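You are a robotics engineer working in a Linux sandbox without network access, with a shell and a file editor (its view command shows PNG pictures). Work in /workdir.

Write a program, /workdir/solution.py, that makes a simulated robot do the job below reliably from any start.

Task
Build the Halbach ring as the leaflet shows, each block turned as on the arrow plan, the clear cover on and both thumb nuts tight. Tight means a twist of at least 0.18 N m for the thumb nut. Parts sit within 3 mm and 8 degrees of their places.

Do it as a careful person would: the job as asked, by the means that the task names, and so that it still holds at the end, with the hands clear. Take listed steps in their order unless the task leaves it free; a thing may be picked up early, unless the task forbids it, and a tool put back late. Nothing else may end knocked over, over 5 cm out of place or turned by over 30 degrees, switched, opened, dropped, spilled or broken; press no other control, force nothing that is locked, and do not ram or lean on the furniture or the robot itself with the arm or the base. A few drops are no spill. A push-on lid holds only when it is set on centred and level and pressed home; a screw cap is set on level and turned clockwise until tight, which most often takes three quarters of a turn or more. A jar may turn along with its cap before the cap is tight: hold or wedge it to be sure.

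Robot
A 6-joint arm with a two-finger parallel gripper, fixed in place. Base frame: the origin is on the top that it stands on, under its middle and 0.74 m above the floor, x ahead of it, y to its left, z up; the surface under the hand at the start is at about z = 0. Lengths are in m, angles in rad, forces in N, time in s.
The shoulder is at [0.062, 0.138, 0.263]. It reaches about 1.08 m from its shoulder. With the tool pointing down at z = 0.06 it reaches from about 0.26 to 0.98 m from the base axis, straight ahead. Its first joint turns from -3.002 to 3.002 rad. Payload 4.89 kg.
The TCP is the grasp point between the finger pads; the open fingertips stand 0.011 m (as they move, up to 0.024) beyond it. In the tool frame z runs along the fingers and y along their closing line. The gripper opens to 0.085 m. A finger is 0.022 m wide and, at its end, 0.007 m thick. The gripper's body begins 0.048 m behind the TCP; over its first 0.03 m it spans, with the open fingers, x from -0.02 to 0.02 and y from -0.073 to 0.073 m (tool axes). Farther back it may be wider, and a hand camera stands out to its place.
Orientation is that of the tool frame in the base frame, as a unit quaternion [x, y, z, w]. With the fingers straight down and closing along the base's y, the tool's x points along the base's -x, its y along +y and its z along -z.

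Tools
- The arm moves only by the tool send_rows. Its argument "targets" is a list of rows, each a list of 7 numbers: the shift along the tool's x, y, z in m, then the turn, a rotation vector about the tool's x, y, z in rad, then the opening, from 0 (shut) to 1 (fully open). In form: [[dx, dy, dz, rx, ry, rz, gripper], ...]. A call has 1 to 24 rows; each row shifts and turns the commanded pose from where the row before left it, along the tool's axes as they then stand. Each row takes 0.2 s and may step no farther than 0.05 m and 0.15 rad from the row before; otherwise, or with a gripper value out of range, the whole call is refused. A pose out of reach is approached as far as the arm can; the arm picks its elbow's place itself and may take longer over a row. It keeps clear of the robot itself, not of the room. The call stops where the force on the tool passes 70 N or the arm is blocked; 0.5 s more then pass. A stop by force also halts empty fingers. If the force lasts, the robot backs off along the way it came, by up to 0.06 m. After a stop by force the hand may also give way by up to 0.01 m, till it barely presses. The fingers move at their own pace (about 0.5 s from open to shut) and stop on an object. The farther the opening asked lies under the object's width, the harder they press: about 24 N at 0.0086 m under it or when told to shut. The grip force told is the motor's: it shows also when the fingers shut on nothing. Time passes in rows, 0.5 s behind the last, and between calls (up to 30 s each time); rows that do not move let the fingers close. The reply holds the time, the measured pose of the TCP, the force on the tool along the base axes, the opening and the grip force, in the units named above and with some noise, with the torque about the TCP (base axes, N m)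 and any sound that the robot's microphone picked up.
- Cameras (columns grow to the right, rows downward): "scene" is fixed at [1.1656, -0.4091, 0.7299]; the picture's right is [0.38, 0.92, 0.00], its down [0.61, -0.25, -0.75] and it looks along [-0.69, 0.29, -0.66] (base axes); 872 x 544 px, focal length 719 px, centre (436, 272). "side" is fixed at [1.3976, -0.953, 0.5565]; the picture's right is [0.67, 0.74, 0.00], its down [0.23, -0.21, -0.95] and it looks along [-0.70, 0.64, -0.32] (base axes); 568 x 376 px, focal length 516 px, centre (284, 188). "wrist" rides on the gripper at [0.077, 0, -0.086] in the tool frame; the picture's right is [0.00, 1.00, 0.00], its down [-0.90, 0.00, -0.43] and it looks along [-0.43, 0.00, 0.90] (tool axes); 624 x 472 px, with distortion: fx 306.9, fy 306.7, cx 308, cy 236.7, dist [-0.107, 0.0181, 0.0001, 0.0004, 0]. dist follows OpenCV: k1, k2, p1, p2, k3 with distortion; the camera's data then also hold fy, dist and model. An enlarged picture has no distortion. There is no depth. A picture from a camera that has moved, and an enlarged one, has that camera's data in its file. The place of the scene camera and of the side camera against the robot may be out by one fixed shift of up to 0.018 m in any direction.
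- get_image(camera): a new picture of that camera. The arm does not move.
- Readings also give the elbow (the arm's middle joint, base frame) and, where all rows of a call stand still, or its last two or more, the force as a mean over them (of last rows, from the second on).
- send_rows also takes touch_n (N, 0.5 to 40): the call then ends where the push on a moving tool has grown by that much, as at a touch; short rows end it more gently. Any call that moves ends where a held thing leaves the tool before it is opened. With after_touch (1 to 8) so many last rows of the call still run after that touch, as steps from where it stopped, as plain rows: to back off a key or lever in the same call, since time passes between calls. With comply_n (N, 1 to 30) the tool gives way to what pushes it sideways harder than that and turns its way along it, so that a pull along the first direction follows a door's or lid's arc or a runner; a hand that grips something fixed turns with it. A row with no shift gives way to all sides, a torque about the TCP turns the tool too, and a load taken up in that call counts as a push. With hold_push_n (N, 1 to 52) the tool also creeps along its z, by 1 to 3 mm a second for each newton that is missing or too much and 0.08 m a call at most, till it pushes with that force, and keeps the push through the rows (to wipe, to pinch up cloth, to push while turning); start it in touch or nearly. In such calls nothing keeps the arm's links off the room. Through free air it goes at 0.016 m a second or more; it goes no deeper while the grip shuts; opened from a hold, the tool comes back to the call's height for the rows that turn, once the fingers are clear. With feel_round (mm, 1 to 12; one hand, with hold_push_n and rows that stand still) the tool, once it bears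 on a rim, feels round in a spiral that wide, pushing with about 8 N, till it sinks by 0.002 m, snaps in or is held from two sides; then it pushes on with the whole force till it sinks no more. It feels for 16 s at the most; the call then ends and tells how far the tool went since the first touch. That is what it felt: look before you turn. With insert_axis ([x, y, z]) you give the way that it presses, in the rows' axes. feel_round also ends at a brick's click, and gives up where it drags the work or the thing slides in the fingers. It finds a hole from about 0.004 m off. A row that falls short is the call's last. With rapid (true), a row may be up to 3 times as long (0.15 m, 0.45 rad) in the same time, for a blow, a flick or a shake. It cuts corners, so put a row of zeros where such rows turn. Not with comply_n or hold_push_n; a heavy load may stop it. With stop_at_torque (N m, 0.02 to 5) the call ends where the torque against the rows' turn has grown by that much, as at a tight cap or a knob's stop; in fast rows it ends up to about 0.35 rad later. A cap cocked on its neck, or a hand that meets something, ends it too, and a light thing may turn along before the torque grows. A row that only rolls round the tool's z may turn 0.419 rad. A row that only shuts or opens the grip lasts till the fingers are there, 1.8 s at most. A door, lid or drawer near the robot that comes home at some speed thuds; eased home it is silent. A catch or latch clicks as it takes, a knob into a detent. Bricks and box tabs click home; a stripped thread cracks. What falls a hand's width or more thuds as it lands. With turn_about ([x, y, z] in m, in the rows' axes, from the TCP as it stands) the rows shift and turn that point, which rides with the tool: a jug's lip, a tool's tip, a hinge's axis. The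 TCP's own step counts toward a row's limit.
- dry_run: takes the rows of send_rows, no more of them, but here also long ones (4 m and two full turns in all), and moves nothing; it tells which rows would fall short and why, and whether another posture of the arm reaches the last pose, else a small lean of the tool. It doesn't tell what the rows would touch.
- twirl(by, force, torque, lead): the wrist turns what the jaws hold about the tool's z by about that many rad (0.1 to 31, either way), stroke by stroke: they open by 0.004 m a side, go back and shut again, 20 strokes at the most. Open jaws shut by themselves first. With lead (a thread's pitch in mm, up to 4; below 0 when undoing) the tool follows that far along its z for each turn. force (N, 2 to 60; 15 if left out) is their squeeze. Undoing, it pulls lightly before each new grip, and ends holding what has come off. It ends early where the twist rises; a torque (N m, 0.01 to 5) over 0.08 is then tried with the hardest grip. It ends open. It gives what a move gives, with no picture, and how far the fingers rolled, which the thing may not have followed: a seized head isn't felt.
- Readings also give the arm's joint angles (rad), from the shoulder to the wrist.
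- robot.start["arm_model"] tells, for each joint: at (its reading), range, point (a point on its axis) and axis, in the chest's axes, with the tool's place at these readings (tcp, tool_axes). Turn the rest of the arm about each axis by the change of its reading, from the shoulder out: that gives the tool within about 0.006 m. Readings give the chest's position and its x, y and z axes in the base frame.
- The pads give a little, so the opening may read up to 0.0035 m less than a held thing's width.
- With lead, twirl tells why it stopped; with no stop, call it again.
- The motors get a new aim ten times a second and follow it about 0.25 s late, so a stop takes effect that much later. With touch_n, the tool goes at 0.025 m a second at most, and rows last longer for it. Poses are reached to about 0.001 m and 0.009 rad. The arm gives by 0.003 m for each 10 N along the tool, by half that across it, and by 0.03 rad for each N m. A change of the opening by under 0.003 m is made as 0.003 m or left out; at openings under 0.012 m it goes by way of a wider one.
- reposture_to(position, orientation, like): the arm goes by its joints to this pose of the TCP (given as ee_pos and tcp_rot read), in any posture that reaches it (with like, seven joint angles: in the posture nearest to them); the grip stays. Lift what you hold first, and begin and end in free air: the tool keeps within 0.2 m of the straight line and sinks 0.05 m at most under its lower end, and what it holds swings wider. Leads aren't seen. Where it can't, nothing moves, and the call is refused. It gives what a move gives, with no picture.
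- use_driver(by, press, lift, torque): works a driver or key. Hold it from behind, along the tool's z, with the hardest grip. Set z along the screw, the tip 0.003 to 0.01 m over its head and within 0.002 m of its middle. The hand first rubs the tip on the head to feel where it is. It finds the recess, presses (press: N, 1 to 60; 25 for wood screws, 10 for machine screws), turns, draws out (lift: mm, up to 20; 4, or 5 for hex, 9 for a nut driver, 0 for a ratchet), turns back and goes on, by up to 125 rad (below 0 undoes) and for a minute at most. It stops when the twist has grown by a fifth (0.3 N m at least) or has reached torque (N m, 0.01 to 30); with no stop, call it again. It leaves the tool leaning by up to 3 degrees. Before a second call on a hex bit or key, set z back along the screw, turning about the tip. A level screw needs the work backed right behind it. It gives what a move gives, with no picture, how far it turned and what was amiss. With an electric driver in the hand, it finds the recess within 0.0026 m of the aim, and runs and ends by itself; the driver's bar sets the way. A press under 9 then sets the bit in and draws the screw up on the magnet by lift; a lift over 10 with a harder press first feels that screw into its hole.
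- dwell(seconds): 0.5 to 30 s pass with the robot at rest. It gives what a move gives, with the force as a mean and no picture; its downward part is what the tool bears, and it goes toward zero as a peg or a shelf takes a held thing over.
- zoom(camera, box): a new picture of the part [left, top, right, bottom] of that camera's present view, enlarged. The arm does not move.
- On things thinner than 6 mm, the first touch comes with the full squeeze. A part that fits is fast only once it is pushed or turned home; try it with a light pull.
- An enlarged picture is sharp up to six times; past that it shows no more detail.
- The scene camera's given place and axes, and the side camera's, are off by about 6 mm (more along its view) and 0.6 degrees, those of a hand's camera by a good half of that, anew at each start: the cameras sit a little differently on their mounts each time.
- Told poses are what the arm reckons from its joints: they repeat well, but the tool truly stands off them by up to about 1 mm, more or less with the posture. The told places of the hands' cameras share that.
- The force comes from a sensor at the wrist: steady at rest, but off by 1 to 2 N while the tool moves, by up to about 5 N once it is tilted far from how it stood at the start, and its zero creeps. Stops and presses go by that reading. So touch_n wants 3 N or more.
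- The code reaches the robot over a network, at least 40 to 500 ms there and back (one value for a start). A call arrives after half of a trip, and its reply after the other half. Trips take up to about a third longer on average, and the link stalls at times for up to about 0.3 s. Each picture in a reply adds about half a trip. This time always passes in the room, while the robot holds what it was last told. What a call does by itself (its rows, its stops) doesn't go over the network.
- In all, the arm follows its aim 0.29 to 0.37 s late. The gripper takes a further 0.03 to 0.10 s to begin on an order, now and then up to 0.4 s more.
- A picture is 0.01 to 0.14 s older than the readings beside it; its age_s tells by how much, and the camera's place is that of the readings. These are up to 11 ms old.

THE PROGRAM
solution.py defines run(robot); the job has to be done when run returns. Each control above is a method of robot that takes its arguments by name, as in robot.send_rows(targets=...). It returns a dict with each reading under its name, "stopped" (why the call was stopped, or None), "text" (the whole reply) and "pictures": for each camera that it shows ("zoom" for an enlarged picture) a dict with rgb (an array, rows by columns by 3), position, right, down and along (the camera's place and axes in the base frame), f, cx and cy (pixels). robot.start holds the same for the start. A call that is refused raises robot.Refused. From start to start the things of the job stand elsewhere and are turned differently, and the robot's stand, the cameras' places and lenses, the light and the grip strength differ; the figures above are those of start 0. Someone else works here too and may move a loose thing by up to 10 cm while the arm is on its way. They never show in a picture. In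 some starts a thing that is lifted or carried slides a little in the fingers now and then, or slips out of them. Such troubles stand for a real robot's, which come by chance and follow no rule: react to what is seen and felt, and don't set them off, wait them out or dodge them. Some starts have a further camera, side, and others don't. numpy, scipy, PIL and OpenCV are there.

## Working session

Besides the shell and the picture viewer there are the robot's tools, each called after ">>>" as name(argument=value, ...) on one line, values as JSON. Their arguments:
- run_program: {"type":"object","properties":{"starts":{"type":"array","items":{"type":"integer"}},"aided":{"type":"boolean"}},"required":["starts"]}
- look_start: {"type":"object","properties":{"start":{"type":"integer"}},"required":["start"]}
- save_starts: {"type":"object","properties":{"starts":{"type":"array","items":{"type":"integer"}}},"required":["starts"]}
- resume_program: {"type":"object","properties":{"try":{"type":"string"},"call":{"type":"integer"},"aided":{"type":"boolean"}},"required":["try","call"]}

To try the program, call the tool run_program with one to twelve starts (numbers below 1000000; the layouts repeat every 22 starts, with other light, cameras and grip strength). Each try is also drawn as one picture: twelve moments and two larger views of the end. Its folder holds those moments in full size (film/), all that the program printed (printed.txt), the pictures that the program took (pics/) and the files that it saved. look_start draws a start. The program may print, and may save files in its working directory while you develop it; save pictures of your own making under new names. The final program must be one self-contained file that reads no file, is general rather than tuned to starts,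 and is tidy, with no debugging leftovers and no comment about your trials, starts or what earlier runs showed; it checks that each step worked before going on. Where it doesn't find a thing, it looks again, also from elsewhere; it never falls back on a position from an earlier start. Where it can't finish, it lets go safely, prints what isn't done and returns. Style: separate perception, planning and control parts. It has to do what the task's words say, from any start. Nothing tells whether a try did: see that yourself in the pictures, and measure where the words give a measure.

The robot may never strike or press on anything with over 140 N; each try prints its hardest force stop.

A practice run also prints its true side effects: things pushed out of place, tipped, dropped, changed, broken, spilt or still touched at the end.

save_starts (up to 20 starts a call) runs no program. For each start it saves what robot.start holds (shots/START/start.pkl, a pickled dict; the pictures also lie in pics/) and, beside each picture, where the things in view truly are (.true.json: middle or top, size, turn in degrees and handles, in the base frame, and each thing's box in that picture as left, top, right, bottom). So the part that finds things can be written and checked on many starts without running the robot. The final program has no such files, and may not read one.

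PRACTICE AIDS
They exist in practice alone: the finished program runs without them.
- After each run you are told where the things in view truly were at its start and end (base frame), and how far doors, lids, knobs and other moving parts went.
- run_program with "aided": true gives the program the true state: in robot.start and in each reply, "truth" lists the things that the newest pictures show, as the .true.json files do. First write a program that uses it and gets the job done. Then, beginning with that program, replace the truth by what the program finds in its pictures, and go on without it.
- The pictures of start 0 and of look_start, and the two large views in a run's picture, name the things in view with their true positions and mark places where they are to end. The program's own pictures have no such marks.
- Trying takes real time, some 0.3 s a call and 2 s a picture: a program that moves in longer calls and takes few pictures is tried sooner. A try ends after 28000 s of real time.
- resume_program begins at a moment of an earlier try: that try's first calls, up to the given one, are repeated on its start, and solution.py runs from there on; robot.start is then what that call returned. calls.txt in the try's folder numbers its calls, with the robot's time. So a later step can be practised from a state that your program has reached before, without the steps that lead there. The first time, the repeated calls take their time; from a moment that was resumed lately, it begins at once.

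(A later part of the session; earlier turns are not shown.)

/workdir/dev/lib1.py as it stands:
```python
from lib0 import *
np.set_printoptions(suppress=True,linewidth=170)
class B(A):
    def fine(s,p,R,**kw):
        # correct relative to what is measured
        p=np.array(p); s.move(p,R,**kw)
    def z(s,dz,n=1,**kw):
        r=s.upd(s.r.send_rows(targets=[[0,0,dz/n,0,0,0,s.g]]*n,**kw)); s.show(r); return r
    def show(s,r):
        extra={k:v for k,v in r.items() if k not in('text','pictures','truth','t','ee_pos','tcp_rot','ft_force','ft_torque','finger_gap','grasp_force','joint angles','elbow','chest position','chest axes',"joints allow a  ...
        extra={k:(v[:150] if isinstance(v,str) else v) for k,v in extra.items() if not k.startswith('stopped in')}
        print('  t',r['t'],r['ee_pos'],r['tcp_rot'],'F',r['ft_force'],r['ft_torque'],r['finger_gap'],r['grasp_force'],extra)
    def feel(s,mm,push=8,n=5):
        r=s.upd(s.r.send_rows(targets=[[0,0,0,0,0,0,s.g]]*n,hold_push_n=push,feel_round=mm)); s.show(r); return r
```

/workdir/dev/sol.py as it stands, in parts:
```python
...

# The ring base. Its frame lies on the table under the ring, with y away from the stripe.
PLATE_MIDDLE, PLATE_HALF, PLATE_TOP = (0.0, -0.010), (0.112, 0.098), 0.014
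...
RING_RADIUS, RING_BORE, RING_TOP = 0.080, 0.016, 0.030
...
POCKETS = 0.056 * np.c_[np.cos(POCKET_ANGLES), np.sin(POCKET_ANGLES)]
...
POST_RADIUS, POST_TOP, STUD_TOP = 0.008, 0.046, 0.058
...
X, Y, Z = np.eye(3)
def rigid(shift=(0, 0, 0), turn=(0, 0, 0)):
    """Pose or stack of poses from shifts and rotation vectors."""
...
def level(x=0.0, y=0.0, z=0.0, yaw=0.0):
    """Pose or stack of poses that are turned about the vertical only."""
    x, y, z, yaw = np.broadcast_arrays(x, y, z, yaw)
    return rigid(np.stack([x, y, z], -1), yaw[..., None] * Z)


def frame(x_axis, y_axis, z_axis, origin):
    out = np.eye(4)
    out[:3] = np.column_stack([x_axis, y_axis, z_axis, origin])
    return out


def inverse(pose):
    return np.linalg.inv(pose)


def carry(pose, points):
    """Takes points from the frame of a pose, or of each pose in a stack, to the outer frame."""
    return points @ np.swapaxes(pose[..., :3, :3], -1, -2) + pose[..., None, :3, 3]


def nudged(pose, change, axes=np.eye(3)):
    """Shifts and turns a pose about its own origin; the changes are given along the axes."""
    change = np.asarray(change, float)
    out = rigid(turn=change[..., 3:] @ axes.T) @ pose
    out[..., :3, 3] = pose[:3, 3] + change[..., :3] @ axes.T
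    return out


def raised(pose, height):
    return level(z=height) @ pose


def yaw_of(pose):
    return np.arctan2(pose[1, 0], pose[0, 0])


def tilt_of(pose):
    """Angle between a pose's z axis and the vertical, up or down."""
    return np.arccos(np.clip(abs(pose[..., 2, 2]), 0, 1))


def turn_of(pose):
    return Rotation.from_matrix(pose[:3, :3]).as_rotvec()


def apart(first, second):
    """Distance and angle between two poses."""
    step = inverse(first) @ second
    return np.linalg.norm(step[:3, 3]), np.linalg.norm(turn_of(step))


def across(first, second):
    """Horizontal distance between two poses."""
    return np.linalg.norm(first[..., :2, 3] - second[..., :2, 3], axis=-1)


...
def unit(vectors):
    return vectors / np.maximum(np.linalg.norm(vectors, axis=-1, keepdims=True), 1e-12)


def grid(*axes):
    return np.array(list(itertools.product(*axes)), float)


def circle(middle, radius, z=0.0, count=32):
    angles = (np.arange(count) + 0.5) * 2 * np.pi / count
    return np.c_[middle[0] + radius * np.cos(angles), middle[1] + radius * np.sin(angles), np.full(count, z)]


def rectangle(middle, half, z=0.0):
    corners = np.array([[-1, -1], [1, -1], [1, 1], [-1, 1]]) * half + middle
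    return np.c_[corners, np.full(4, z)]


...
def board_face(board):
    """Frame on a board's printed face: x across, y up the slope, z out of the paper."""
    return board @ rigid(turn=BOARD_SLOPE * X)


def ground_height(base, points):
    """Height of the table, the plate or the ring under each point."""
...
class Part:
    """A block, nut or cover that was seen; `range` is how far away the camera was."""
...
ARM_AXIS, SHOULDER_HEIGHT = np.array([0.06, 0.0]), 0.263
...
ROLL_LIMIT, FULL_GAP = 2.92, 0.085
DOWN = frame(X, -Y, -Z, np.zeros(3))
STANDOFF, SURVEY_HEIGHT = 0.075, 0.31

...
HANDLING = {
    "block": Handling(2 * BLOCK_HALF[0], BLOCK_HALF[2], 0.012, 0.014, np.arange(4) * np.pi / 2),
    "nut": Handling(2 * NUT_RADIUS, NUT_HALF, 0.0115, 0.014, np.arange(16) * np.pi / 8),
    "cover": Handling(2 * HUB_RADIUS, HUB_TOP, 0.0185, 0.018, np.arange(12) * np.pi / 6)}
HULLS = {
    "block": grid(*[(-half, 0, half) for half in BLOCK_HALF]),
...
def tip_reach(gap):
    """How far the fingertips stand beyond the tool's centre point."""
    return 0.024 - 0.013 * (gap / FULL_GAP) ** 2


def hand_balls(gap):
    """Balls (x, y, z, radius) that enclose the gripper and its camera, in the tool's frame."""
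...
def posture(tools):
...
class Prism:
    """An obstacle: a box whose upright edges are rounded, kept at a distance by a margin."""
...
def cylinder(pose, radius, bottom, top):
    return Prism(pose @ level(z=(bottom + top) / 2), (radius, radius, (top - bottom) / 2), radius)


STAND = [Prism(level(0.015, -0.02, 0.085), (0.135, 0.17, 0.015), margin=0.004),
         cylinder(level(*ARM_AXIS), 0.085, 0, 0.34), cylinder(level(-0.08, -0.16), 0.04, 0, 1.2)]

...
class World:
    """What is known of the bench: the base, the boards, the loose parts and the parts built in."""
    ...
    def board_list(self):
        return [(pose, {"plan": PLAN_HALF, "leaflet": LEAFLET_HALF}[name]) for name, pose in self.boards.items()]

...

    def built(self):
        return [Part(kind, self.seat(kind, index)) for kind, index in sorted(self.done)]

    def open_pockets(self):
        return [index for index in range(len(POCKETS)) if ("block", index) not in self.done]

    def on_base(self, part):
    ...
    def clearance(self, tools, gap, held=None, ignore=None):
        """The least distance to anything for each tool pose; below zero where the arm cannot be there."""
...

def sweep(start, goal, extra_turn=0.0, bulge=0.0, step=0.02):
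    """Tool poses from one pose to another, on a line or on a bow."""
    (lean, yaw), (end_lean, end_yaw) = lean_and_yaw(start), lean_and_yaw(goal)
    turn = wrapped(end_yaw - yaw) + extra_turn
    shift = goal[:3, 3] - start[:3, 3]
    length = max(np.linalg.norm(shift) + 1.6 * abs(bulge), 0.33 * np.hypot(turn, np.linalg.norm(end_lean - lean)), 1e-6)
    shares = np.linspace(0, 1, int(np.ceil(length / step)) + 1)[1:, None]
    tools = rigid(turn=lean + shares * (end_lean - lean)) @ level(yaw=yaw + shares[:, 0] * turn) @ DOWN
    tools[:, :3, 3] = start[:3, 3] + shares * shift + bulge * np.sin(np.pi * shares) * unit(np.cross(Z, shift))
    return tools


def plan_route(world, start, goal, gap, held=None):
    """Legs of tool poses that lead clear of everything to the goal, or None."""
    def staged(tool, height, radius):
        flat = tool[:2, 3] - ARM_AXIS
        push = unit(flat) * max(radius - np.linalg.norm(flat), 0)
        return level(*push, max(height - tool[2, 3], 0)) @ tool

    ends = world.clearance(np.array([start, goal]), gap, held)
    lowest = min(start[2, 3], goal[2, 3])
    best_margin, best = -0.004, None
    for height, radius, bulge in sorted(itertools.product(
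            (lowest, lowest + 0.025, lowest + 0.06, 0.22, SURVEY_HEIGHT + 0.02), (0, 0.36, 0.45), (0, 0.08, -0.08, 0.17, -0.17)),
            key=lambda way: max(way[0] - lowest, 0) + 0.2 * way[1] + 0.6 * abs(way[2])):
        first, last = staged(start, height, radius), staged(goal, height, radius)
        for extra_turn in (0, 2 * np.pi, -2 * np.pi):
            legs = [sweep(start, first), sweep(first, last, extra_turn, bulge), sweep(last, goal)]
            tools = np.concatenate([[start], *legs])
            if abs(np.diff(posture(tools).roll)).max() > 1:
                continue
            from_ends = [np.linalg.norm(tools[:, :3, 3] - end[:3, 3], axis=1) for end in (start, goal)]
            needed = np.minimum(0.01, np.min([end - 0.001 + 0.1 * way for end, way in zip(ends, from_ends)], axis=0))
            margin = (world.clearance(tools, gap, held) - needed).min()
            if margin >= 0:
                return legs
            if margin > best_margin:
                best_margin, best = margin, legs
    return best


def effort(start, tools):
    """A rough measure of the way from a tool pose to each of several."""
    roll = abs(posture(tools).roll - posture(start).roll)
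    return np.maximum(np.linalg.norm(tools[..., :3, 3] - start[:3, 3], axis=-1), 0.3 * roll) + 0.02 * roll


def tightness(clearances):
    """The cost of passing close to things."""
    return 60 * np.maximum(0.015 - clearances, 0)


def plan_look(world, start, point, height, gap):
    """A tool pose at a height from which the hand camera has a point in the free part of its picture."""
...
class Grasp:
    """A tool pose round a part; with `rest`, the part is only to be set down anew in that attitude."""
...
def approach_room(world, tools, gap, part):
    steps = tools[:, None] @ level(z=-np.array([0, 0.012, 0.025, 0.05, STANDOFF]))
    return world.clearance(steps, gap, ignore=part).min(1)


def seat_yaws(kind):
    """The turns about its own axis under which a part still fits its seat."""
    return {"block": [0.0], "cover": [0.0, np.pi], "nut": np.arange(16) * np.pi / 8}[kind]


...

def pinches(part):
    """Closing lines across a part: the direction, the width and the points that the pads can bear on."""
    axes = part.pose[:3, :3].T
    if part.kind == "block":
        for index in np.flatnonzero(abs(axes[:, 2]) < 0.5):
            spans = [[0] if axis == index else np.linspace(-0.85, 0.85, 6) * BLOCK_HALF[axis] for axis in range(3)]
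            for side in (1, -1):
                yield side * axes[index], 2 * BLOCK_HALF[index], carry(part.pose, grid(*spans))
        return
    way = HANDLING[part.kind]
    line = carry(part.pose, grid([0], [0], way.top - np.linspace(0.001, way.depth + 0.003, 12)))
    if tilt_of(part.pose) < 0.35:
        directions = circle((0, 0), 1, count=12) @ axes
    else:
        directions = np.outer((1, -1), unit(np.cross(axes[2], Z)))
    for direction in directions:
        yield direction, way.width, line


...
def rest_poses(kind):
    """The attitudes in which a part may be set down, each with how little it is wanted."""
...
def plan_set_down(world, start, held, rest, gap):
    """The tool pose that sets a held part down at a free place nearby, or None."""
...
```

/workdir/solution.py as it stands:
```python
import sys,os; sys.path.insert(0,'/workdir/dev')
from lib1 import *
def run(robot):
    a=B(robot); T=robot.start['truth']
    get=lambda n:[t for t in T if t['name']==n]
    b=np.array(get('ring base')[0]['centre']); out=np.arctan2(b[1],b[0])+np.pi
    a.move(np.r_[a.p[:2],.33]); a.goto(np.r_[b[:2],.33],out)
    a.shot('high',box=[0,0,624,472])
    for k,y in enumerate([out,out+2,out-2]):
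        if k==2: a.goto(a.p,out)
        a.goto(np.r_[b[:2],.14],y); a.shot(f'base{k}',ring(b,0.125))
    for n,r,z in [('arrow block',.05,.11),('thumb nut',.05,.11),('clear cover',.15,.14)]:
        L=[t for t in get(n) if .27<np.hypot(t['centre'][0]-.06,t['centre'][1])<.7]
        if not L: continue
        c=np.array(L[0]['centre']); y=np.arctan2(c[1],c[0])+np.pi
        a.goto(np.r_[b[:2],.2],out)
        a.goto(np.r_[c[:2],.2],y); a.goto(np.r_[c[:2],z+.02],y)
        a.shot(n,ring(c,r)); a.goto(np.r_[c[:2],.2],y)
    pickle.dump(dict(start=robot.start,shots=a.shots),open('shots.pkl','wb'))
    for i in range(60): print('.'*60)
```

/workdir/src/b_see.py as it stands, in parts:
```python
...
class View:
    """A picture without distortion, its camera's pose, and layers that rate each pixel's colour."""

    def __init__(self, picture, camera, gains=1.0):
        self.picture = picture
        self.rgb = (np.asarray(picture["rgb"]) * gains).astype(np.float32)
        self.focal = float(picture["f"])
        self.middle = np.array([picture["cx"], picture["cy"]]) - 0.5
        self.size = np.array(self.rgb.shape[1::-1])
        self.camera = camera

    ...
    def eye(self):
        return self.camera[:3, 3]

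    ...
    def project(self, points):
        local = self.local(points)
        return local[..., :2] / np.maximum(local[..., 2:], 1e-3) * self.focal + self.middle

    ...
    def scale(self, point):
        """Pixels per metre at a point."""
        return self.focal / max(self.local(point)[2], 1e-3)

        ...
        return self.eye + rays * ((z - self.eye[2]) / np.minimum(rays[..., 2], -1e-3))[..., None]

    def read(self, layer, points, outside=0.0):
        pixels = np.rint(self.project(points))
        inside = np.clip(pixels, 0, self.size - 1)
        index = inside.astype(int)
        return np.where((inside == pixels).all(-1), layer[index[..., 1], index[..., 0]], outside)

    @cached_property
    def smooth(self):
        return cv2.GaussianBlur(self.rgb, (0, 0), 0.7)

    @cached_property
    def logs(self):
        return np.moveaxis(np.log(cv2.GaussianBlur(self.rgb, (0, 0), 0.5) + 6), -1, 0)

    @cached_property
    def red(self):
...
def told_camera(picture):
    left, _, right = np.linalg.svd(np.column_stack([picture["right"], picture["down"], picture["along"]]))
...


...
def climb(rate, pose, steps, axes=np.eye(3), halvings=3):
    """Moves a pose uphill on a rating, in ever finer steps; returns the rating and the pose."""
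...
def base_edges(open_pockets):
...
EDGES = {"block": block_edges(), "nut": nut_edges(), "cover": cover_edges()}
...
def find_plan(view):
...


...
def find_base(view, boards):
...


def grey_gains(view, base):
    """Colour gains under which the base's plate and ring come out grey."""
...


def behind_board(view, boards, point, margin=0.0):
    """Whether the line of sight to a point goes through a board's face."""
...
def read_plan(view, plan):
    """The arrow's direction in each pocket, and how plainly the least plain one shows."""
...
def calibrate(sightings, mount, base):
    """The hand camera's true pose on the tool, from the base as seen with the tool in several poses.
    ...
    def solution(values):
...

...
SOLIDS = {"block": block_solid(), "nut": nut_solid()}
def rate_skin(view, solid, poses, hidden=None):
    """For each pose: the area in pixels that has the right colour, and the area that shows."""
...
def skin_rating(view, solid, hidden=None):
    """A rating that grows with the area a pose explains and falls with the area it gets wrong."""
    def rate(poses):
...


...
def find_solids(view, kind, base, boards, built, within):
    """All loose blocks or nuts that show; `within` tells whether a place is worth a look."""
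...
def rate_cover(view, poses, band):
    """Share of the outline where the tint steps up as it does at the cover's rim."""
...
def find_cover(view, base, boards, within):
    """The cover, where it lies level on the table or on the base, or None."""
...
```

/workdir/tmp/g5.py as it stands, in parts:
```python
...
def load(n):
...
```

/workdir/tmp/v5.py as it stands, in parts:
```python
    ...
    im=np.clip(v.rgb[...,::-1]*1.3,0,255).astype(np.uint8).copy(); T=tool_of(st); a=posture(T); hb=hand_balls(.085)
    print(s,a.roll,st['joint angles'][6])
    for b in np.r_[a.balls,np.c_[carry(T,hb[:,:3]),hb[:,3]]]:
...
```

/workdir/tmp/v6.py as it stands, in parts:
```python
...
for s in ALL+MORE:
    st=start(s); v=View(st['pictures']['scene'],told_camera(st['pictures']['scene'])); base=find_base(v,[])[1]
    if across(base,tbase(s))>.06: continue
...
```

View /workdir/tmp/m1.png

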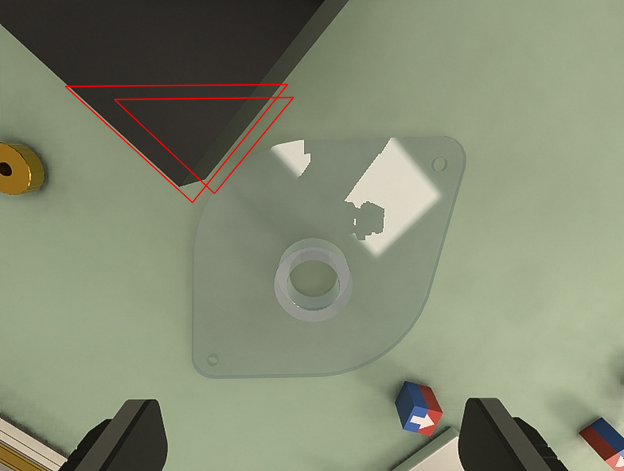

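```bash
cd /workdir && python - <<'E'
p='src/c_plan.py'; s=open(p).read()
s=s.replace('''STAND = [Prism(level(0.015, -0.02, 0.085), (0.135, 0.17, 0.015), margin=0.004),
         cylinder(level(*ARM_AXIS), 0.085, 0, 0.34), cylinder(level(-0.08, -0.16), 0.04, 0, 1.2)]''','''STAND = [Prism(level(0.015, -0.042, 0.085), (0.135, 0.173, 0.017), margin=0.004),
         cylinder(level(*ARM_AXIS), 0.085, 0, 0.34), cylinder(level(-0.085, -0.175), 0.04, 0, 1.2)]''')
s=s.replace("STANDOFF, SURVEY_HEIGHT = 0.075, 0.31","STANDOFF, CRUISE_HEIGHT, SURVEY_HEIGHT = 0.075, 0.105, 0.31")
s=s.replace("def sweep(start, goal, extra_turn=0.0, bulge=0.0, step=0.02):","def sweep(start, goal, extra_turn=0.0, bulge=0.0, step=0.022):").replace("0.33 * np.hypot","0.31 * np.hypot")
s=s.replace("    lowest = min(start[2, 3], goal[2, 3])\n","    lowest = max(min(start[2, 3], goal[2, 3]), CRUISE_HEIGHT)\n")
s=s.replace("np.min([end - 0.001 + 0.1 * way for end","np.min([end - 0.001 + 0.1 * np.maximum(way - 0.04, 0) for end")
a=s.index('def seat_yaws('); b=s.index('def pinches(')
s=s[:a]+'''def rate_seatings(world, kind, grips, ignore=None):
    """For each open seat and each grip: the tool's pose at the seat and the cost of working there."""
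    indices, seats = world.open_seats(kind)
    tools = seats[:, None] @ grips
    way = HANDLING[kind]
    room = world.clearance(raised(tools, 0.006), way.width + RELEASE_PLAY, ignore=ignore)
    cost = tightness(room) + np.where(room < 0, np.inf, 0)
    for part in world.loose:
        if part is not ignore and world.on_base(part):
            cost[across(seats, part.pose) < (0.12 if kind == "cover" else 0.028)] = np.inf
    if kind == "nut":
        to_ring = unit(world.base[:2, 3] - tools[..., :2, 3])
        cost += 0.3 * posture(tools).roll - 0.4 * (tools[..., :2, 0] * to_ring).sum(-1)
    return indices, seats, tools, cost


def choose_seat(world, start, held):
    """The index and pose of the open seat that a held part reaches best, or None."""
    indices, seats, tools, cost = rate_seatings(world, held.kind, inverse(held.pose)[None])
    cost = (cost + 0.5 * effort(start, tools))[:, 0]
    return (indices[cost.argmin()], seats[cost.argmin()]) if np.isfinite(cost.min()) else None


def direct_grasps(world, start, part):
    """Grasps from straight above in which a part can go right to a seat, the best first."""
    if part.pose[2, 2] < np.cos(0.35):
        return []
    way = HANDLING[part.kind]
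    grips = level(z=way.top - way.depth + tip_reach(way.width), yaw=way.yaws) @ DOWN
    tools = part.pose @ grips
    gap = way.width + way.play
    room = approach_room(world, tools, gap, part)
    _, _, ends, end_cost = rate_seatings(world, part.kind, grips, part)
    onward = 0.1 * abs(posture(ends).roll - posture(tools).roll) + end_cost
    cost = effort(start, tools) + tightness(room) + onward.min(0)
    if part.kind == "cover":
        cost += 2 * abs(np.cos(way.yaws))
    return [Grasp(tools[index], way.width, gap) for index in np.argsort(cost) if room[index] > 0 and np.isfinite(cost[index])]


'''+s[b:]
s=s.replace('''    def built(self):''','''    def open_seats(self, kind):
        """The indices and poses of the seats still to be filled, once for each turn that fits."""
        yaws = {"block": [0.0], "cover": [0.0, np.pi], "nut": np.arange(16) * np.pi / 8}[kind]
        ways = [(index, yaw) for index in self.missing(kind) for yaw in yaws]
        return [index for index, _ in ways], np.array([self.seat(kind, index) @ level(yaw=yaw) for index, yaw in ways])

    def built(self):''')
s=s.replace('''    def open_pockets(self):
        return [index for index in range(len(POCKETS)) if ("block", index) not in self.done]
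''','''    def missing(self, kind):
        return [index for index in range(PART_COUNTS[kind]) if (kind, index) not in self.done]
''')
s=s.replace('''HULLS = {''','''RELEASE_PLAY = 0.009
HULLS = {''')
s+='''def plan_strokes(world, seat, gap):
    """The widest clear range of turns over a nut's seat: the tool's pose at its start, and its width."""
    way = HANDLING["nut"]
    grip = seat @ level(z=way.top - way.depth + tip_reach(way.width)) @ DOWN
    rolls = np.arange(-ROLL_LIMIT + 0.1, ROLL_LIMIT - 0.1, 0.1)
    tools = grip @ level(yaw=rolls - posture(grip).roll)
    clear = np.r_[False, world.clearance(tools, gap) > 0, False]
    ranges = np.flatnonzero(np.diff(clear)).reshape(-1, 2) - (0, 1)
    if len(ranges) == 0:
        return None, 0.0
    first, last = max(ranges, key=np.ptp)
    return tools[first], rolls[last] - rolls[first]


'''
open(p,'w').write(s)
p='src/a_head.py'; s=open(p).read()
s=s.replace('''# The ring base. Its frame''','''PART_COUNTS = {"block": 8, "cover": 1, "nut": 2}
TIGHT_TORQUE = 0.18

# The ring base. Its frame''')
open(p,'w').write(s)

p='src/b_see.py'; s=open(p).read()
s=s.replace("    def __init__(self, picture, camera, gains=1.0):\n        self.picture = picture\n","    def __init__(self, picture, camera, gains=1.0, tool=None):\n        self.picture = picture\n        self.tool = tool\n")
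s=s.replace('''    @cached_property
    def smooth(self):''','''    def behind(self, balls):
        """A test for points that lie, in the picture, within the outline of any of the balls."""
        mask = np.zeros(self.rgb.shape[:2], np.uint8)
        for ball in balls:
            if self.local(ball[:3])[2] > 1.5 * ball[3]:
                cv2.circle(mask, np.rint(self.project(ball[:3])).astype(int).tolist(), int(ball[3] * self.scale(ball[:3])) + 1, 1, -1)
        return lambda points: self.read(mask, points) > 0

    @cached_property
    def smooth(self):''')
s+='''# ---- Close measurements ----

ON_TABLE = (0.003, 0.003, 0.0002, 0.002, 0.002, 0.1)
ANYHOW = (0.003, 0.003, 0.003, 0.1, 0.1, 0.1)
IN_HAND = {"block": (0.003, 0.0005, 0.003, 0.01, 0.1, 0.02), "nut": (0.003, 0.0005, 0.003, 0.01, 0.05, 0.0),
           "cover": (0.003, 0.0005, 0.003, 0.02, 0.1, 0.1)}


def edges_of(kind, base):
    """A part's edge model, and a test for those of its points that are sunk into the base."""
    return EDGES[kind], lambda points: points[..., 2] < ground_height(base, points) - 0.001


def measure_loose(view, part, base):
    """A closer fit of a part that was found in the picture, and the share of its edges that were met."""
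    edges, buried = edges_of(part.kind, base)
    pose, share = fit_edges(view, edges, part.pose, ON_TABLE, 0.002, hidden=buried)
    if share < 0.55:
        free_pose, free_share = fit_edges(view, edges, part.pose, ANYHOW, 0.004, hidden=buried)
        if free_share > share + 0.15:
            pose, share = free_pose, free_share
    return Part(part.kind, pose, part.range), share


def measure_held(view, held, hidden):
    """Where a part sits in the tool's frame, and the share of its edges that were met."""
    axes = view.tool[:3, :3]
    expected = view.tool @ held.pose
    is_cover = held.kind == "cover"

    def fit(pose):
        return fit_edges(view, EDGES[held.kind], pose, IN_HAND[held.kind], 0.0015, axes, hidden if is_cover else None)

    fits = [fit(expected)]
    if fits[0][1] < 0.7:
        shifts = np.arange(-3, 4) * 0.003
        turns = np.arange(-3, 4) * 0.1
        rate = (lambda poses: rate_cover(view, poses, 0.0025)) if is_cover else skin_rating(view, SOLIDS[held.kind])
        poses = nudged(expected, grid(shifts, [0], shifts, [0], turns, turns[1:-1] / 2 if is_cover else [0]), axes)
        for start in (expected, *poses[np.argsort(-rate(poses))[:3]]):
            fits.append(fit(climb(rate, start, (0.002, 0, 0.002, 0, 0.05, 0.02 * is_cover), axes)[1]))
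    pose, share = max(fits, key=lambda found: found[1])
    return inverse(view.tool) @ pose, share


def measure_seated(view, kind, seat, base, hidden):
    """How far a part stands off its seat and is turned against it, and whether it shows there at all."""
    edges, buried = edges_of(kind, base)
    spread = (0.001, 0.001, 0.003, 0.03, 0.03, 0.03 * (kind != "nut"))
    pose, share = fit_edges(view, edges, seat, spread, 0.002, hidden=lambda points: buried(points) | hidden(points))
    if kind == "cover":
        return pose, share > 0.3 and rate_cover(view, pose, 0.003) > 0.35
    solid = SOLIDS[kind]
    right, shown = rate_skin(view, solid, pose, lambda points: carry(inverse(pose), points)[..., 2] < HANDLING[kind].top - 1e-4)
    return pose, share > 0.3 and right > 0.75 * shown


'''
open(p,'w').write(s)
E
cat > src/d_control.py <<'E'
# ======================================================================================
# Control
# ======================================================================================

class Trouble(Exception):
    """A step did not work; the message tells what was seen or felt."""


class Hand:
    """The arm, the gripper and the hand camera, in terms of poses."""

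    def __init__(self, robot):
        self.robot = robot
        self.reading = robot.start
        self.aim = self.pose
        self.opening = min(self.gap, FULL_GAP)
        self.lens = robot.start["pictures"]["wrist"]
        self.told_mount = self.mount = inverse(self.pose) @ told_camera(self.lens)
        self.gains = 1.0
        self.held = None
        self.held_width = 0.0

    @property
    def pose(self):
        return rigid(self.reading["ee_pos"], Rotation.from_quat(self.reading["tcp_rot"]).as_rotvec())

    @property
    def gap(self):
        return self.reading["finger_gap"]

    @property
    def twist(self):
        """The torque on the tool about the vertical; it rises as a nut resists being tightened."""
        return self.reading["ft_torque"][2]

    def rows(self, poses, longest=0.048):
        rows, last = [], self.aim
        for pose in poses:
            step = inverse(last) @ pose
            shift, turn = step[:3, 3], turn_of(step)
            count = int(np.ceil(max(np.linalg.norm(shift) / longest, np.linalg.norm(turn) / 0.148, 0.5)))
            for done in np.arange(count) / count:
                rows.append([*(shift @ rigid(turn=done * turn)[:3, :3] / count), *(turn / count)])
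            last = pose
        return rows

    def send(self, rows, **options):
        """Runs rows and keeps track of the commanded pose; returns why they were stopped, if they were."""
        stopped = None
        for first in range(0, len(rows), 24):
            batch = rows[first:first + 24]
            targets = [[*map(float, row), float(np.clip(self.opening / FULL_GAP, 0, 1))] for row in batch]
            self.reading = self.robot.send_rows(targets=targets, **options)
            stopped = self.reading["stopped"]
            for row in batch:
                self.aim = self.aim @ rigid(row[:3], row[3:])
            miss = inverse(self.aim) @ self.pose
            trust = 1.0 if stopped or "hold_push_n" in options else 0.2
            self.aim = self.aim @ rigid(trust * miss[:3, 3], trust * turn_of(miss))
            if self.held is not None and self.gap < self.held_width - 0.006:
                kind, self.held = self.held.kind, None
                raise Trouble(f"the {kind} slipped out of the fingers")
            if stopped:
                break
        return stopped

    def move(self, poses):
        stopped = self.send(self.rows(poses))
        if stopped:
            raise Trouble(f"a move was stopped: {stopped}")

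    def move_exactly(self, goal):
        self.move([goal])
        if np.linalg.norm((self.pose - goal)[:2, 3]) > 0.0007:
            self.move([goal @ inverse(self.pose) @ self.aim])

    def creep(self, goal, touch=4.0):
        """Moves slowly towards a pose; returns whether something was touched on the way."""
        return bool(self.send(self.rows([goal], longest=0.004), touch_n=touch))

    def feel(self, radius, push):
        """Feels round for a hole below the held part and presses the part in."""
        self.send([np.zeros(6)] * 5, hold_push_n=push, feel_round=radius, insert_axis=(-self.aim[2, :3]).tolist())

    def roll(self, angle, step, **options):
        count = int(np.ceil(abs(angle) / step))
        return self.send([np.r_[np.zeros(5), angle / count]] * count, **options)

    def set_gap(self, gap):
        self.opening = gap
        self.send([np.zeros(6)])

    def squeeze(self, width):
        """Closes hard on something; returns whether the fingers stopped at its width."""
        self.set_gap(width - 0.011)
        return -0.004 < self.gap - width < 0.003

    def reaches(self, poses):
        """Whether the robot's own check lets the tool go through the poses."""
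        steps = inverse(np.array([self.aim, *poses[:-1]])) @ poses
        rows = [[*map(float, step[:3, 3]), *map(float, turn_of(step)), min(self.opening / FULL_GAP, 1.0)] for step in steps]
        return "fall short" not in self.robot.dry_run(targets=rows)["text"]

    def balls(self):
        """Balls round the fingers and a small held part, in the base frame."""
        balls = hand_balls(self.gap)
        if self.held is not None and self.held.kind != "cover":
            balls = np.r_[balls, [[*self.held.pose[:3, 3], 0.02]]]
        return np.c_[carry(self.pose, balls[:, :3]), balls[:, 3]]

    def look(self, points=None):
        """A picture from the hand camera: all that it sees, or enlarged round some points."""
        size = np.array(self.lens["rgb"].shape[1::-1])
        box = np.r_[0, 0, size]
        if points is not None:
            local = carry(inverse(self.pose @ self.mount), points)
            flat = np.clip(local[:, :2] / np.maximum(local[:, 2:], 1e-3), -1.3, 1.3)
            square = (flat ** 2).sum(1, keepdims=True)
            k1, k2 = self.lens.get("dist", (0, 0))[:2]
            pixels = flat * (1 + k1 * square + k2 * square ** 2) * self.lens["f"] + (self.lens["cx"], self.lens["cy"])
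            half = size * np.clip((np.ptp(pixels, axis=0) / size).max(), 1 / 6, 1) / 2
            middle = np.clip((pixels.min(0) + pixels.max(0)) / 2, half, size - half)
            box = np.r_[middle - half, middle + half]
        picture = self.robot.zoom(camera="wrist", box=np.rint(box).astype(int).tolist())["pictures"]["zoom"]
        tool = told_camera(picture) @ inverse(self.told_mount)
        tool[:3, 3] = self.reading["ee_pos"]
        return View(picture, tool @ self.mount, self.gains, tool)


def around(pose, radius):
    """Points that frame a ball round a pose."""
    return pose[:3, 3] + radius * np.r_[np.eye(3), -np.eye(3), unit(grid(*[(-1, 1)] * 3))]


class Job:
    """Surveys the bench, then fits and checks one part after the other."""

    def __init__(self, robot):
        self.robot = robot
        self.hand = Hand(robot)
        self.world = World()

    # ---- Moving about ----

    def route_to(self, goal, gap=None):
        """The rows' poses on a clear way to a goal, with a pause at each corner, or None."""
        hand = self.hand
        legs = plan_route(self.world, hand.aim, goal, max(gap or 0, hand.gap), hand.held)
        if legs is None:
            return None
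        poses, last = [], hand.aim
        for leg in legs:
            if max(apart(last, leg[-1])) > 0.001:
                poses += [*leg[(len(leg) + 1) % 2::2], leg[-1]]
                last = leg[-1]
        return poses[:-1] or [goal]

    def travel(self, goal, gap=None):
        poses = self.route_to(goal, gap)
        if poses is None:
            raise Trouble("there is no clear way for the arm")
        self.hand.opening = gap or self.hand.opening
        self.hand.move(poses)

    def look_at(self, point, height, gap=None):
        """Goes where the hand camera sees a point; returns whether there is such a place."""
        tool = plan_look(self.world, self.hand.aim, point, height, gap or self.hand.gap)
        if tool is None or self.route_to(tool, gap) is None:
            return False
        self.travel(tool, gap)
        return True

    def sweep_bench(self, middle):
        """Pictures from above of one stretch of the bench after the other, outwards from a point."""
        spots = grid(*[np.arange(-2, 3) * 0.26] * 2, [0]) + (*middle[:2], 0)
        spots = spots[self.within(spots)]
        for spot in sorted(spots, key=lambda spot: np.linalg.norm(spot[:2] - middle[:2])):
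            if self.look_at(spot, SURVEY_HEIGHT, FULL_GAP):
                yield self.hand.look()

    def fixed_views(self):
        for name in self.robot.start["pictures"]:
            if name != "wrist":
                picture = self.robot.get_image(camera=name)["pictures"][name]
                yield View(picture, told_camera(picture))

    def within(self, points):
        """Whether places belong to the part of the bench on which the job is done."""
        near = np.linalg.norm(points[..., :2] - ARM_AXIS, axis=-1) < 1.05
        if self.world.base is not None:
            near &= np.linalg.norm(points[..., :2] - self.world.base[:2, 3], axis=-1) < 0.7
        return near & (np.linalg.norm(points[..., :2] - ARM_AXIS, axis=-1) > 0.11)

    # ---- Survey ----

    def survey(self):
        """Finds the base and the boards, calibrates the hand camera, reads the plan and maps the parts."""
        hand, world = self.hand, self.world
        hand.opening = FULL_GAP
        hand.move([raised(hand.aim, max(SURVEY_HEIGHT - hand.aim[2, 3], 0))])
        self.note_boards(list(self.fixed_views()), find_base_too=True)
        if world.base is None:
            self.search_base()
        for _ in range(3):
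            views = self.calibrate_camera()
            if views:
                break
        else:
            raise Trouble("the hand camera could not be calibrated on the base")
        self.inspect_boards(views)
        world.known_ground = list(carry(world.base, rectangle(PLATE_MIDDLE, PLATE_HALF))[:, :2])
        for view in views:
            self.note_parts(view)
        world.known_ground += [part.pose[:2, 3] for part in world.loose]

    def note_boards(self, views, find_base_too=False):
        """Takes each board from the view that shows it best; returns the boards that no view showed well."""
        world, unsure = self.world, []
        for name, finder in (("plan", find_plan), ("leaflet", find_leaflet)):
            rating, pose = max((finder(view) for view in views), key=lambda found: found[0], default=(0, None))
            if rating > 0.7:
                world.boards[name] = pose
            if rating < 0.8:
                unsure.append(name)
        if find_base_too:
            rating, pose = max((find_base(view, world.board_list()) for view in views), key=lambda found: found[0], default=(0, None))
            world.base = pose if rating > 0.6 else None
        return unsure

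    def search_base(self):
        """Looks for the base from above, first where it was last and then over the whole bench."""
        world = self.world
        for view in self.sweep_bench((self.hand.aim if world.base is None else world.base)[:3, 3]):
            if not world.boards:
                self.note_boards([view])
            rating, pose = find_base(view, world.board_list())
            if rating > 0.45 and fit_edges(view, base_edges([]), pose, ANYHOW, 0.004)[1] > 0.4:
                world.base = pose
                return
        raise Trouble("the ring base was not found")

    def sight_base(self, view):
        """The base's pose in the camera's frame, trusting nothing of the camera's place, or None."""
        rating, pose = find_base(view, self.world.board_list())
        if rating < 0.6:
            return None
        pose, share = fit_edges(view, base_edges(range(8)), pose, (0.01, 0.01, 0.01, 0.015, 0.015, 0.03), 0.005,
                                hidden=view.behind(self.hand.balls()))
        self.world.base = level(*pose[:2, 3], 0, yaw_of(pose))
        return inverse(view.camera) @ pose if share > 0.5 else None

    def calibrate_camera(self):
        """Views the base from all round at two heights; returns the high views, or none if they disagree."""
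        hand, world = self.hand, self.world
        high_rolls = np.array([-2.3, -0.8, 0.8, 2.3]) * (1 if posture(hand.aim).roll < 0 else -1)
        stations = [(SURVEY_HEIGHT, roll) for roll in high_rolls] + [(0.15, roll) for roll in high_rolls[-1] * np.array([0.9, 0, -0.9])]
        sightings, high_views = [], []
        for height, roll in stations:
            if height < SURVEY_HEIGHT and len(high_views) == len(sightings):
                self.note_boards(high_views)
            tool = level(*world.base[:2, 3], height) @ DOWN
            tool = tool @ level(yaw=roll - posture(tool).roll) @ level(-0.02)
            if world.clearance(tool, FULL_GAP) < 0.01 or self.route_to(tool) is None:
                continue
            self.travel(tool)
            view = hand.look()
            seen = self.sight_base(view)
            if seen is not None:
                sightings.append((view.tool, seen))
                high_views += [view] * (height == SURVEY_HEIGHT)
        if len(sightings) < 4:
            self.search_base()
            return []
        mount, base, misfit = calibrate(sightings, hand.told_mount, world.base)
        if misfit > 0.004:
            return []
        hand.mount, world.base = mount, base
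        views = [View(view.picture, view.tool @ mount) for view in high_views]
        hand.gains = np.median([grey_gains(view, base) for view in views], axis=0)
        return [View(view.picture, view.camera, hand.gains) for view in views]

    def inspect_boards(self, views):
        """Makes sure of both boards, going to look at them if need be, and reads the arrows off the plan."""
        world = self.world

        def read(some_views):
            for view in some_views:
                rating, plan = find_plan(view)
                arrows, plainness = read_plan(view, plan) if rating > 0.7 else (None, 0)
                if plainness > 0.4:
                    world.arrows = arrows
                    return

        unsure = self.note_boards(views)
        read(views)
        for name in ("plan", "leaflet"):
            wanted = name in unsure or name == "plan" and world.arrows is None
            if wanted and name in world.boards and self.look_at(carry(board_face(world.boards[name]), Y[None] * 0.13)[0], SURVEY_HEIGHT):
                view = self.hand.look()
                self.note_boards([view])
                read([view])
        if world.arrows is None:
            read(self.fixed_views())
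        if world.arrows is None or len(world.boards) < 2:
            for view in self.sweep_bench(world.base[:3, 3]):
                self.note_boards([view])
                read([view])
                if world.arrows is not None and len(world.boards) == 2:
                    break
        if world.arrows is None:
            raise Trouble("the arrow plan could not be read")

    # ---- Keeping the map up to date ----

    def note_parts(self, view, near=None, radius=0.15):
        """Adds the loose parts that a view shows, all or those near a pose, and drops those that are gone."""
        world = self.world

        def within(points):
            close = True if near is None else np.linalg.norm(points[..., :2] - near[:2, 3], axis=-1) < radius
            return self.within(points) & close

        found = []
        built = world.built()
        if self.hand.held is not None:
            built.append(Part(self.hand.held.kind, self.hand.pose @ self.hand.held.pose))
        for kind in ("block", "nut"):
            if world.missing(kind):
                found += find_solids(view, kind, world.base, world.board_list(), built, within)
        if not any(part.kind == "cover" for part in built):
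            found += filter(None, [find_cover(view, world.base, world.board_list(), within)])
        for part in list(world.loose):
            spot = part.pose[:3, 3]
            bare = view.read(view.pale, around(part.pose, 0.004)).min() > 0.7 and not behind_board(view, world.board_list(), spot)
            if part.kind != "cover" and bare and within(spot) and part.range > 0:
                world.loose.remove(part)
        for part in found:
            same = [old for old in world.loose if old.kind == part.kind and across(old.pose, part.pose) < (1 if part.kind == "cover" else 0.02)]
            if all(old.range > part.range or across(old.pose, part.pose) > 0.012 for old in same):
                world.loose = [old for old in world.loose if old not in same] + [part]

    def track_base(self, view):
        """Measures the base in a view; returns whether it showed where it was expected."""
        world = self.world
        blocks = [[*(part.pose[:3, 3] + 0.008 * Z), 0.014] for part in world.built() if part.kind != "cover"]
        hidden = view.behind([*self.hand.balls(), *np.reshape(blocks, (-1, 4))])
        pose, share = fit_edges(view, base_edges(world.missing("block")), world.base,
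                                (0.002, 0.002, 0.0002, 0.001, 0.001, 0.015), 0.003, hidden=hidden)
        if share > 0.5:
            world.base = level(*pose[:2, 3], 0, yaw_of(pose))
        return share > 0.5

    def locate_base(self):
        """A view of the whole base, in which its place was measured anew."""
        world = self.world
        for height in (0.17, 0.24, SURVEY_HEIGHT, None):
            if height is None:
                self.search_base()
            if not self.look_at(world.base[:3, 3] + RING_TOP * Z, height or 0.2):
                continue
            view = self.hand.look()
            if self.track_base(view):
                return view
            rating, pose = find_base(view, world.board_list())
            if rating > 0.45:
                world.base = pose
                if self.track_base(view):
                    return view
        raise Trouble("the ring base could not be measured")

    def search_parts(self, kind):
        """Looks for a loose part with the fixed cameras, and failing that all over the bench."""
        for view in itertools.chain(self.fixed_views(), self.sweep_bench(self.world.base[:3, 3])):
            if view.tool is None:
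                rating, seen = find_base(view, self.world.board_list())
                if rating < 0.6 or across(seen, self.world.base) > 0.08:
                    continue
                view = View(view.picture, self.world.base @ inverse(seen) @ view.camera, grey_gains(view, seen))
            self.note_parts(view)
            self.world.loose = [part for part in self.world.loose
                                if view.tool is not None or all(across(part.pose, miss) > 0.03 for miss in self.false_leads)]
            if any(part.kind == kind for part in self.world.loose):
                return
        raise Trouble(f"no loose {kind} was found")

    # ---- Taking and setting down ----

    def choose_part(self, kind):
        """The next part to take: one that lies on the base, else the nearest that is easy to take."""
        world, start = self.world, self.hand.aim
        if not any(part.kind == kind for part in world.loose):
            self.search_parts(kind)
        return min((part for part in world.loose if part.kind == kind), key=lambda part: (
            not world.on_base(part), not direct_grasps(world, start, part), part.range > 0.7, across(part.pose, start)))

    def choose_grasp(self, part):
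        """The best grasp on a part that the arm can get to, and the way there."""
        world, hand = self.world, self.hand
        for planner in (direct_grasps, shifting_grasps):
            for grasp in planner(world, hand.aim, part)[:20]:
                poses = self.route_to(grasp.hover, grasp.gap)
                if poses is None:
                    continue
                arm = posture(np.array([*poses, grasp.tool]))
                at_ease = arm.wrist_radius.min() > 0.24 and arm.stretch.max() < 0.79
                if at_ease or hand.reaches([*poses[::-max(1, len(poses) // 10)][::-1], grasp.tool]):
                    return grasp, poses
        raise Trouble(f"there is no way to grasp the {part.kind} at {np.round(part.pose[:2, 3], 2)}")

    def inspect(self, part):
        """Looks at a part from where the hand is; returns it as measured now, or None if it is gone."""
        world = self.world
        view = self.hand.look()
        world.loose.remove(part)
        self.note_parts(view, part.pose)
        near = [other for other in world.loose if other.kind == part.kind and across(other.pose, part.pose) < 0.03]
        if not near:
            self.false_leads.append(part.pose)
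            return None
        rough = min(near, key=lambda other: across(other.pose, part.pose))
        part, share = measure_loose(view, rough, world.base)
        world.loose[world.loose.index(rough)] = part
        return part

    def take(self, kind):
        """Ends holding a part in a grasp that suits a seat; a part that lies badly is first set down anew."""
        hand, world = self.hand, self.world
        part = None
        for _ in range(16):
            measured = part is not None
            part = part or self.choose_part(kind)
            if not measured and part.range > 0.25 and not world.on_base(part):
                part.pose = standing(part)
            grasp, poses = self.choose_grasp(part)
            distance, angle = apart(hand.aim, grasp.hover)
            hand.opening = grasp.gap
            if not measured or distance > 0.025 or angle > 0.5:
                hand.move(poses)
                part = self.inspect(part)
                continue
            self.close_on(part, grasp)
            if grasp.rest is None:
                return
            part = self.set_down(grasp.rest)
        raise Trouble(f"no {kind} could be taken")

    def close_on(self, part, grasp):
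        hand = self.hand
        hand.move([grasp.hover, grasp.tool @ level(z=-0.028)])
        if hand.creep(grasp.tool) and apart(hand.pose, grasp.tool)[0] > 0.003:
            raise Trouble(f"the fingers touched something before they were round the {part.kind}")
        if not hand.squeeze(grasp.width):
            raise Trouble(f"the fingers closed to {hand.gap:.3f} m, which is not the {part.kind}'s width")
        self.world.loose.remove(part)
        hand.held, hand.held_width = Part(part.kind, inverse(grasp.tool) @ part.pose), grasp.width

    def check_hold(self, view=None):
        """Measures where the held part sits in the fingers."""
        hand = self.hand
        if view is None:
            view = hand.look(around(hand.pose @ hand.held.pose, 0.12 if hand.held.kind == "cover" else 0.03))
        pose, share = measure_held(view, hand.held, view.behind(hand.balls()))
        if share > 0.35:
            hand.held.pose = pose
        return share > 0.35

    def let_go(self):
        """Opens the fingers and draws them off the part."""
        hand = self.hand
        part, hand.held = hand.held, None
        hand.set_gap(max(hand.gap, hand.held_width) + RELEASE_PLAY)
        hand.move([hand.aim @ level(z=-STANDOFF)])
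        return part

    def set_down(self, rest):
        """Puts the held part on a free place of the table, and looks at it there."""
        hand, world = self.hand, self.world
        gap = hand.held_width + RELEASE_PLAY
        goal = plan_set_down(world, hand.aim, hand.held, rest, gap)
        if goal is None:
            raise Trouble(f"there is no free place for the {hand.held.kind}")
        place = goal @ hand.held.pose
        self.travel(raised(goal, 0.06))
        self.check_hold()
        corrected = place @ inverse(hand.held.pose)
        if world.clearance(raised(corrected, 0.002), gap) > 0:
            goal = corrected
        hand.move([raised(goal, 0.012)])
        hand.creep(raised(goal, -0.004), touch=3.0)
        part = Part(self.let_go().kind, place, 0.2)
        world.loose.append(part)
        return self.inspect(part)

    # ---- Fitting ----

    def bring_over_seat(self):
        """Carries the held part over a seat and measures both; returns the seat's index and pose."""
        hand, world = self.hand, self.world
        kind = hand.held.kind
        for _ in range(3):
            choice = choose_seat(world, hand.aim, hand.held)
            if choice is None:
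                raise Trouble(f"no seat can be reached with the {kind} as it is held")
            index, seat = choice
            on_base = inverse(world.base) @ seat
            self.travel(raised(seat, HOVER[kind]) @ inverse(hand.held.pose))
            view = hand.look()
            if not self.track_base(view):
                self.locate_base()
                continue
            if not self.check_hold(view if kind == "cover" else None):
                raise Trouble(f"the {kind} could not be made out in the fingers")
            seat = world.base @ on_base
            goal = seat @ inverse(hand.held.pose)
            if tilt_of(goal) > LEAN_ALLOWED[kind] or world.clearance(raised(goal, 0.004), hand.held_width) < 0:
                raise Trouble(f"the {kind} has slid too far in the fingers")
            return index, seat
        raise Trouble("the base does not show from over the seat")

    def lower_onto(self, seat, entry, wanted):
        """Lowers the held part from just over its entry until it is no more than `wanted` over its seat."""
        hand = self.hand
        goal = seat @ inverse(hand.held.pose)
        hand.move([raised(goal, max(hand.aim[2, 3] - goal[2, 3], entry + 0.004))])
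        hand.move_exactly(raised(goal, entry + 0.004))
        hand.creep(raised(goal, -0.002))
        if hand.pose[2, 3] - goal[2, 3] > wanted:
            hand.feel(radius=3, push=8)
        return hand.pose[2, 3] - goal[2, 3] < wanted

    def fit(self, kind):
        """Takes a part, brings it into a seat and checks it there."""
        hand, world = self.hand, self.world
        self.take(kind)
        for _ in range(3):
            index, seat = self.bring_over_seat()
            if self.lower_onto(seat, *ENTRY[kind]) and (kind != "nut" or self.start_thread(index)):
                break
            hand.move([raised(hand.aim, HOVER[kind])])
        else:
            raise Trouble(f"the {kind} did not go into its seat")
        if kind == "nut":
            self.tighten(index)
        self.let_go()
        world.done.add((kind, index))
        self.check_seated(kind, index)

    def is_seated(self, view, kind, index):
        seat = self.world.seat(kind, index)
        pose, shows = measure_seated(view, kind, seat, self.world.base, view.behind(self.hand.balls()))
        distance, angle = apart(seat, pose)
        return shows and distance < 0.0025 and angle < np.radians(6)

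    def check_seated(self, kind, index):
        """Looks whether a part is in its seat, from where the hand is and if need be from elsewhere."""
        hand, world = self.hand, self.world
        seat = world.seat(kind, index)
        if kind == "block" and self.is_seated(hand.look(around(seat, 0.03)), kind, index):
            return
        for _ in range(2):
            view = self.locate_base()
            if kind != "cover":
                view = hand.look(around(world.seat(kind, index), 0.03))
            if self.is_seated(view, kind, index):
                return
        world.done.remove((kind, index))
        raise Trouble(f"the {kind} is not seen in its seat")

    def check_blocks(self):
        """Looks over all pockets once more, and opens again those whose block is not as planned."""
        self.locate_base()
        view = self.hand.look(circle(self.world.base[:2, 3], RING_RADIUS, POST_TOP))
        for index in range(PART_COUNTS["block"]):
            if not self.is_seated(view, "block", index):
                self.check_seated("block", index)

    # ---- Thumb nuts ----

    def start_thread(self, index):
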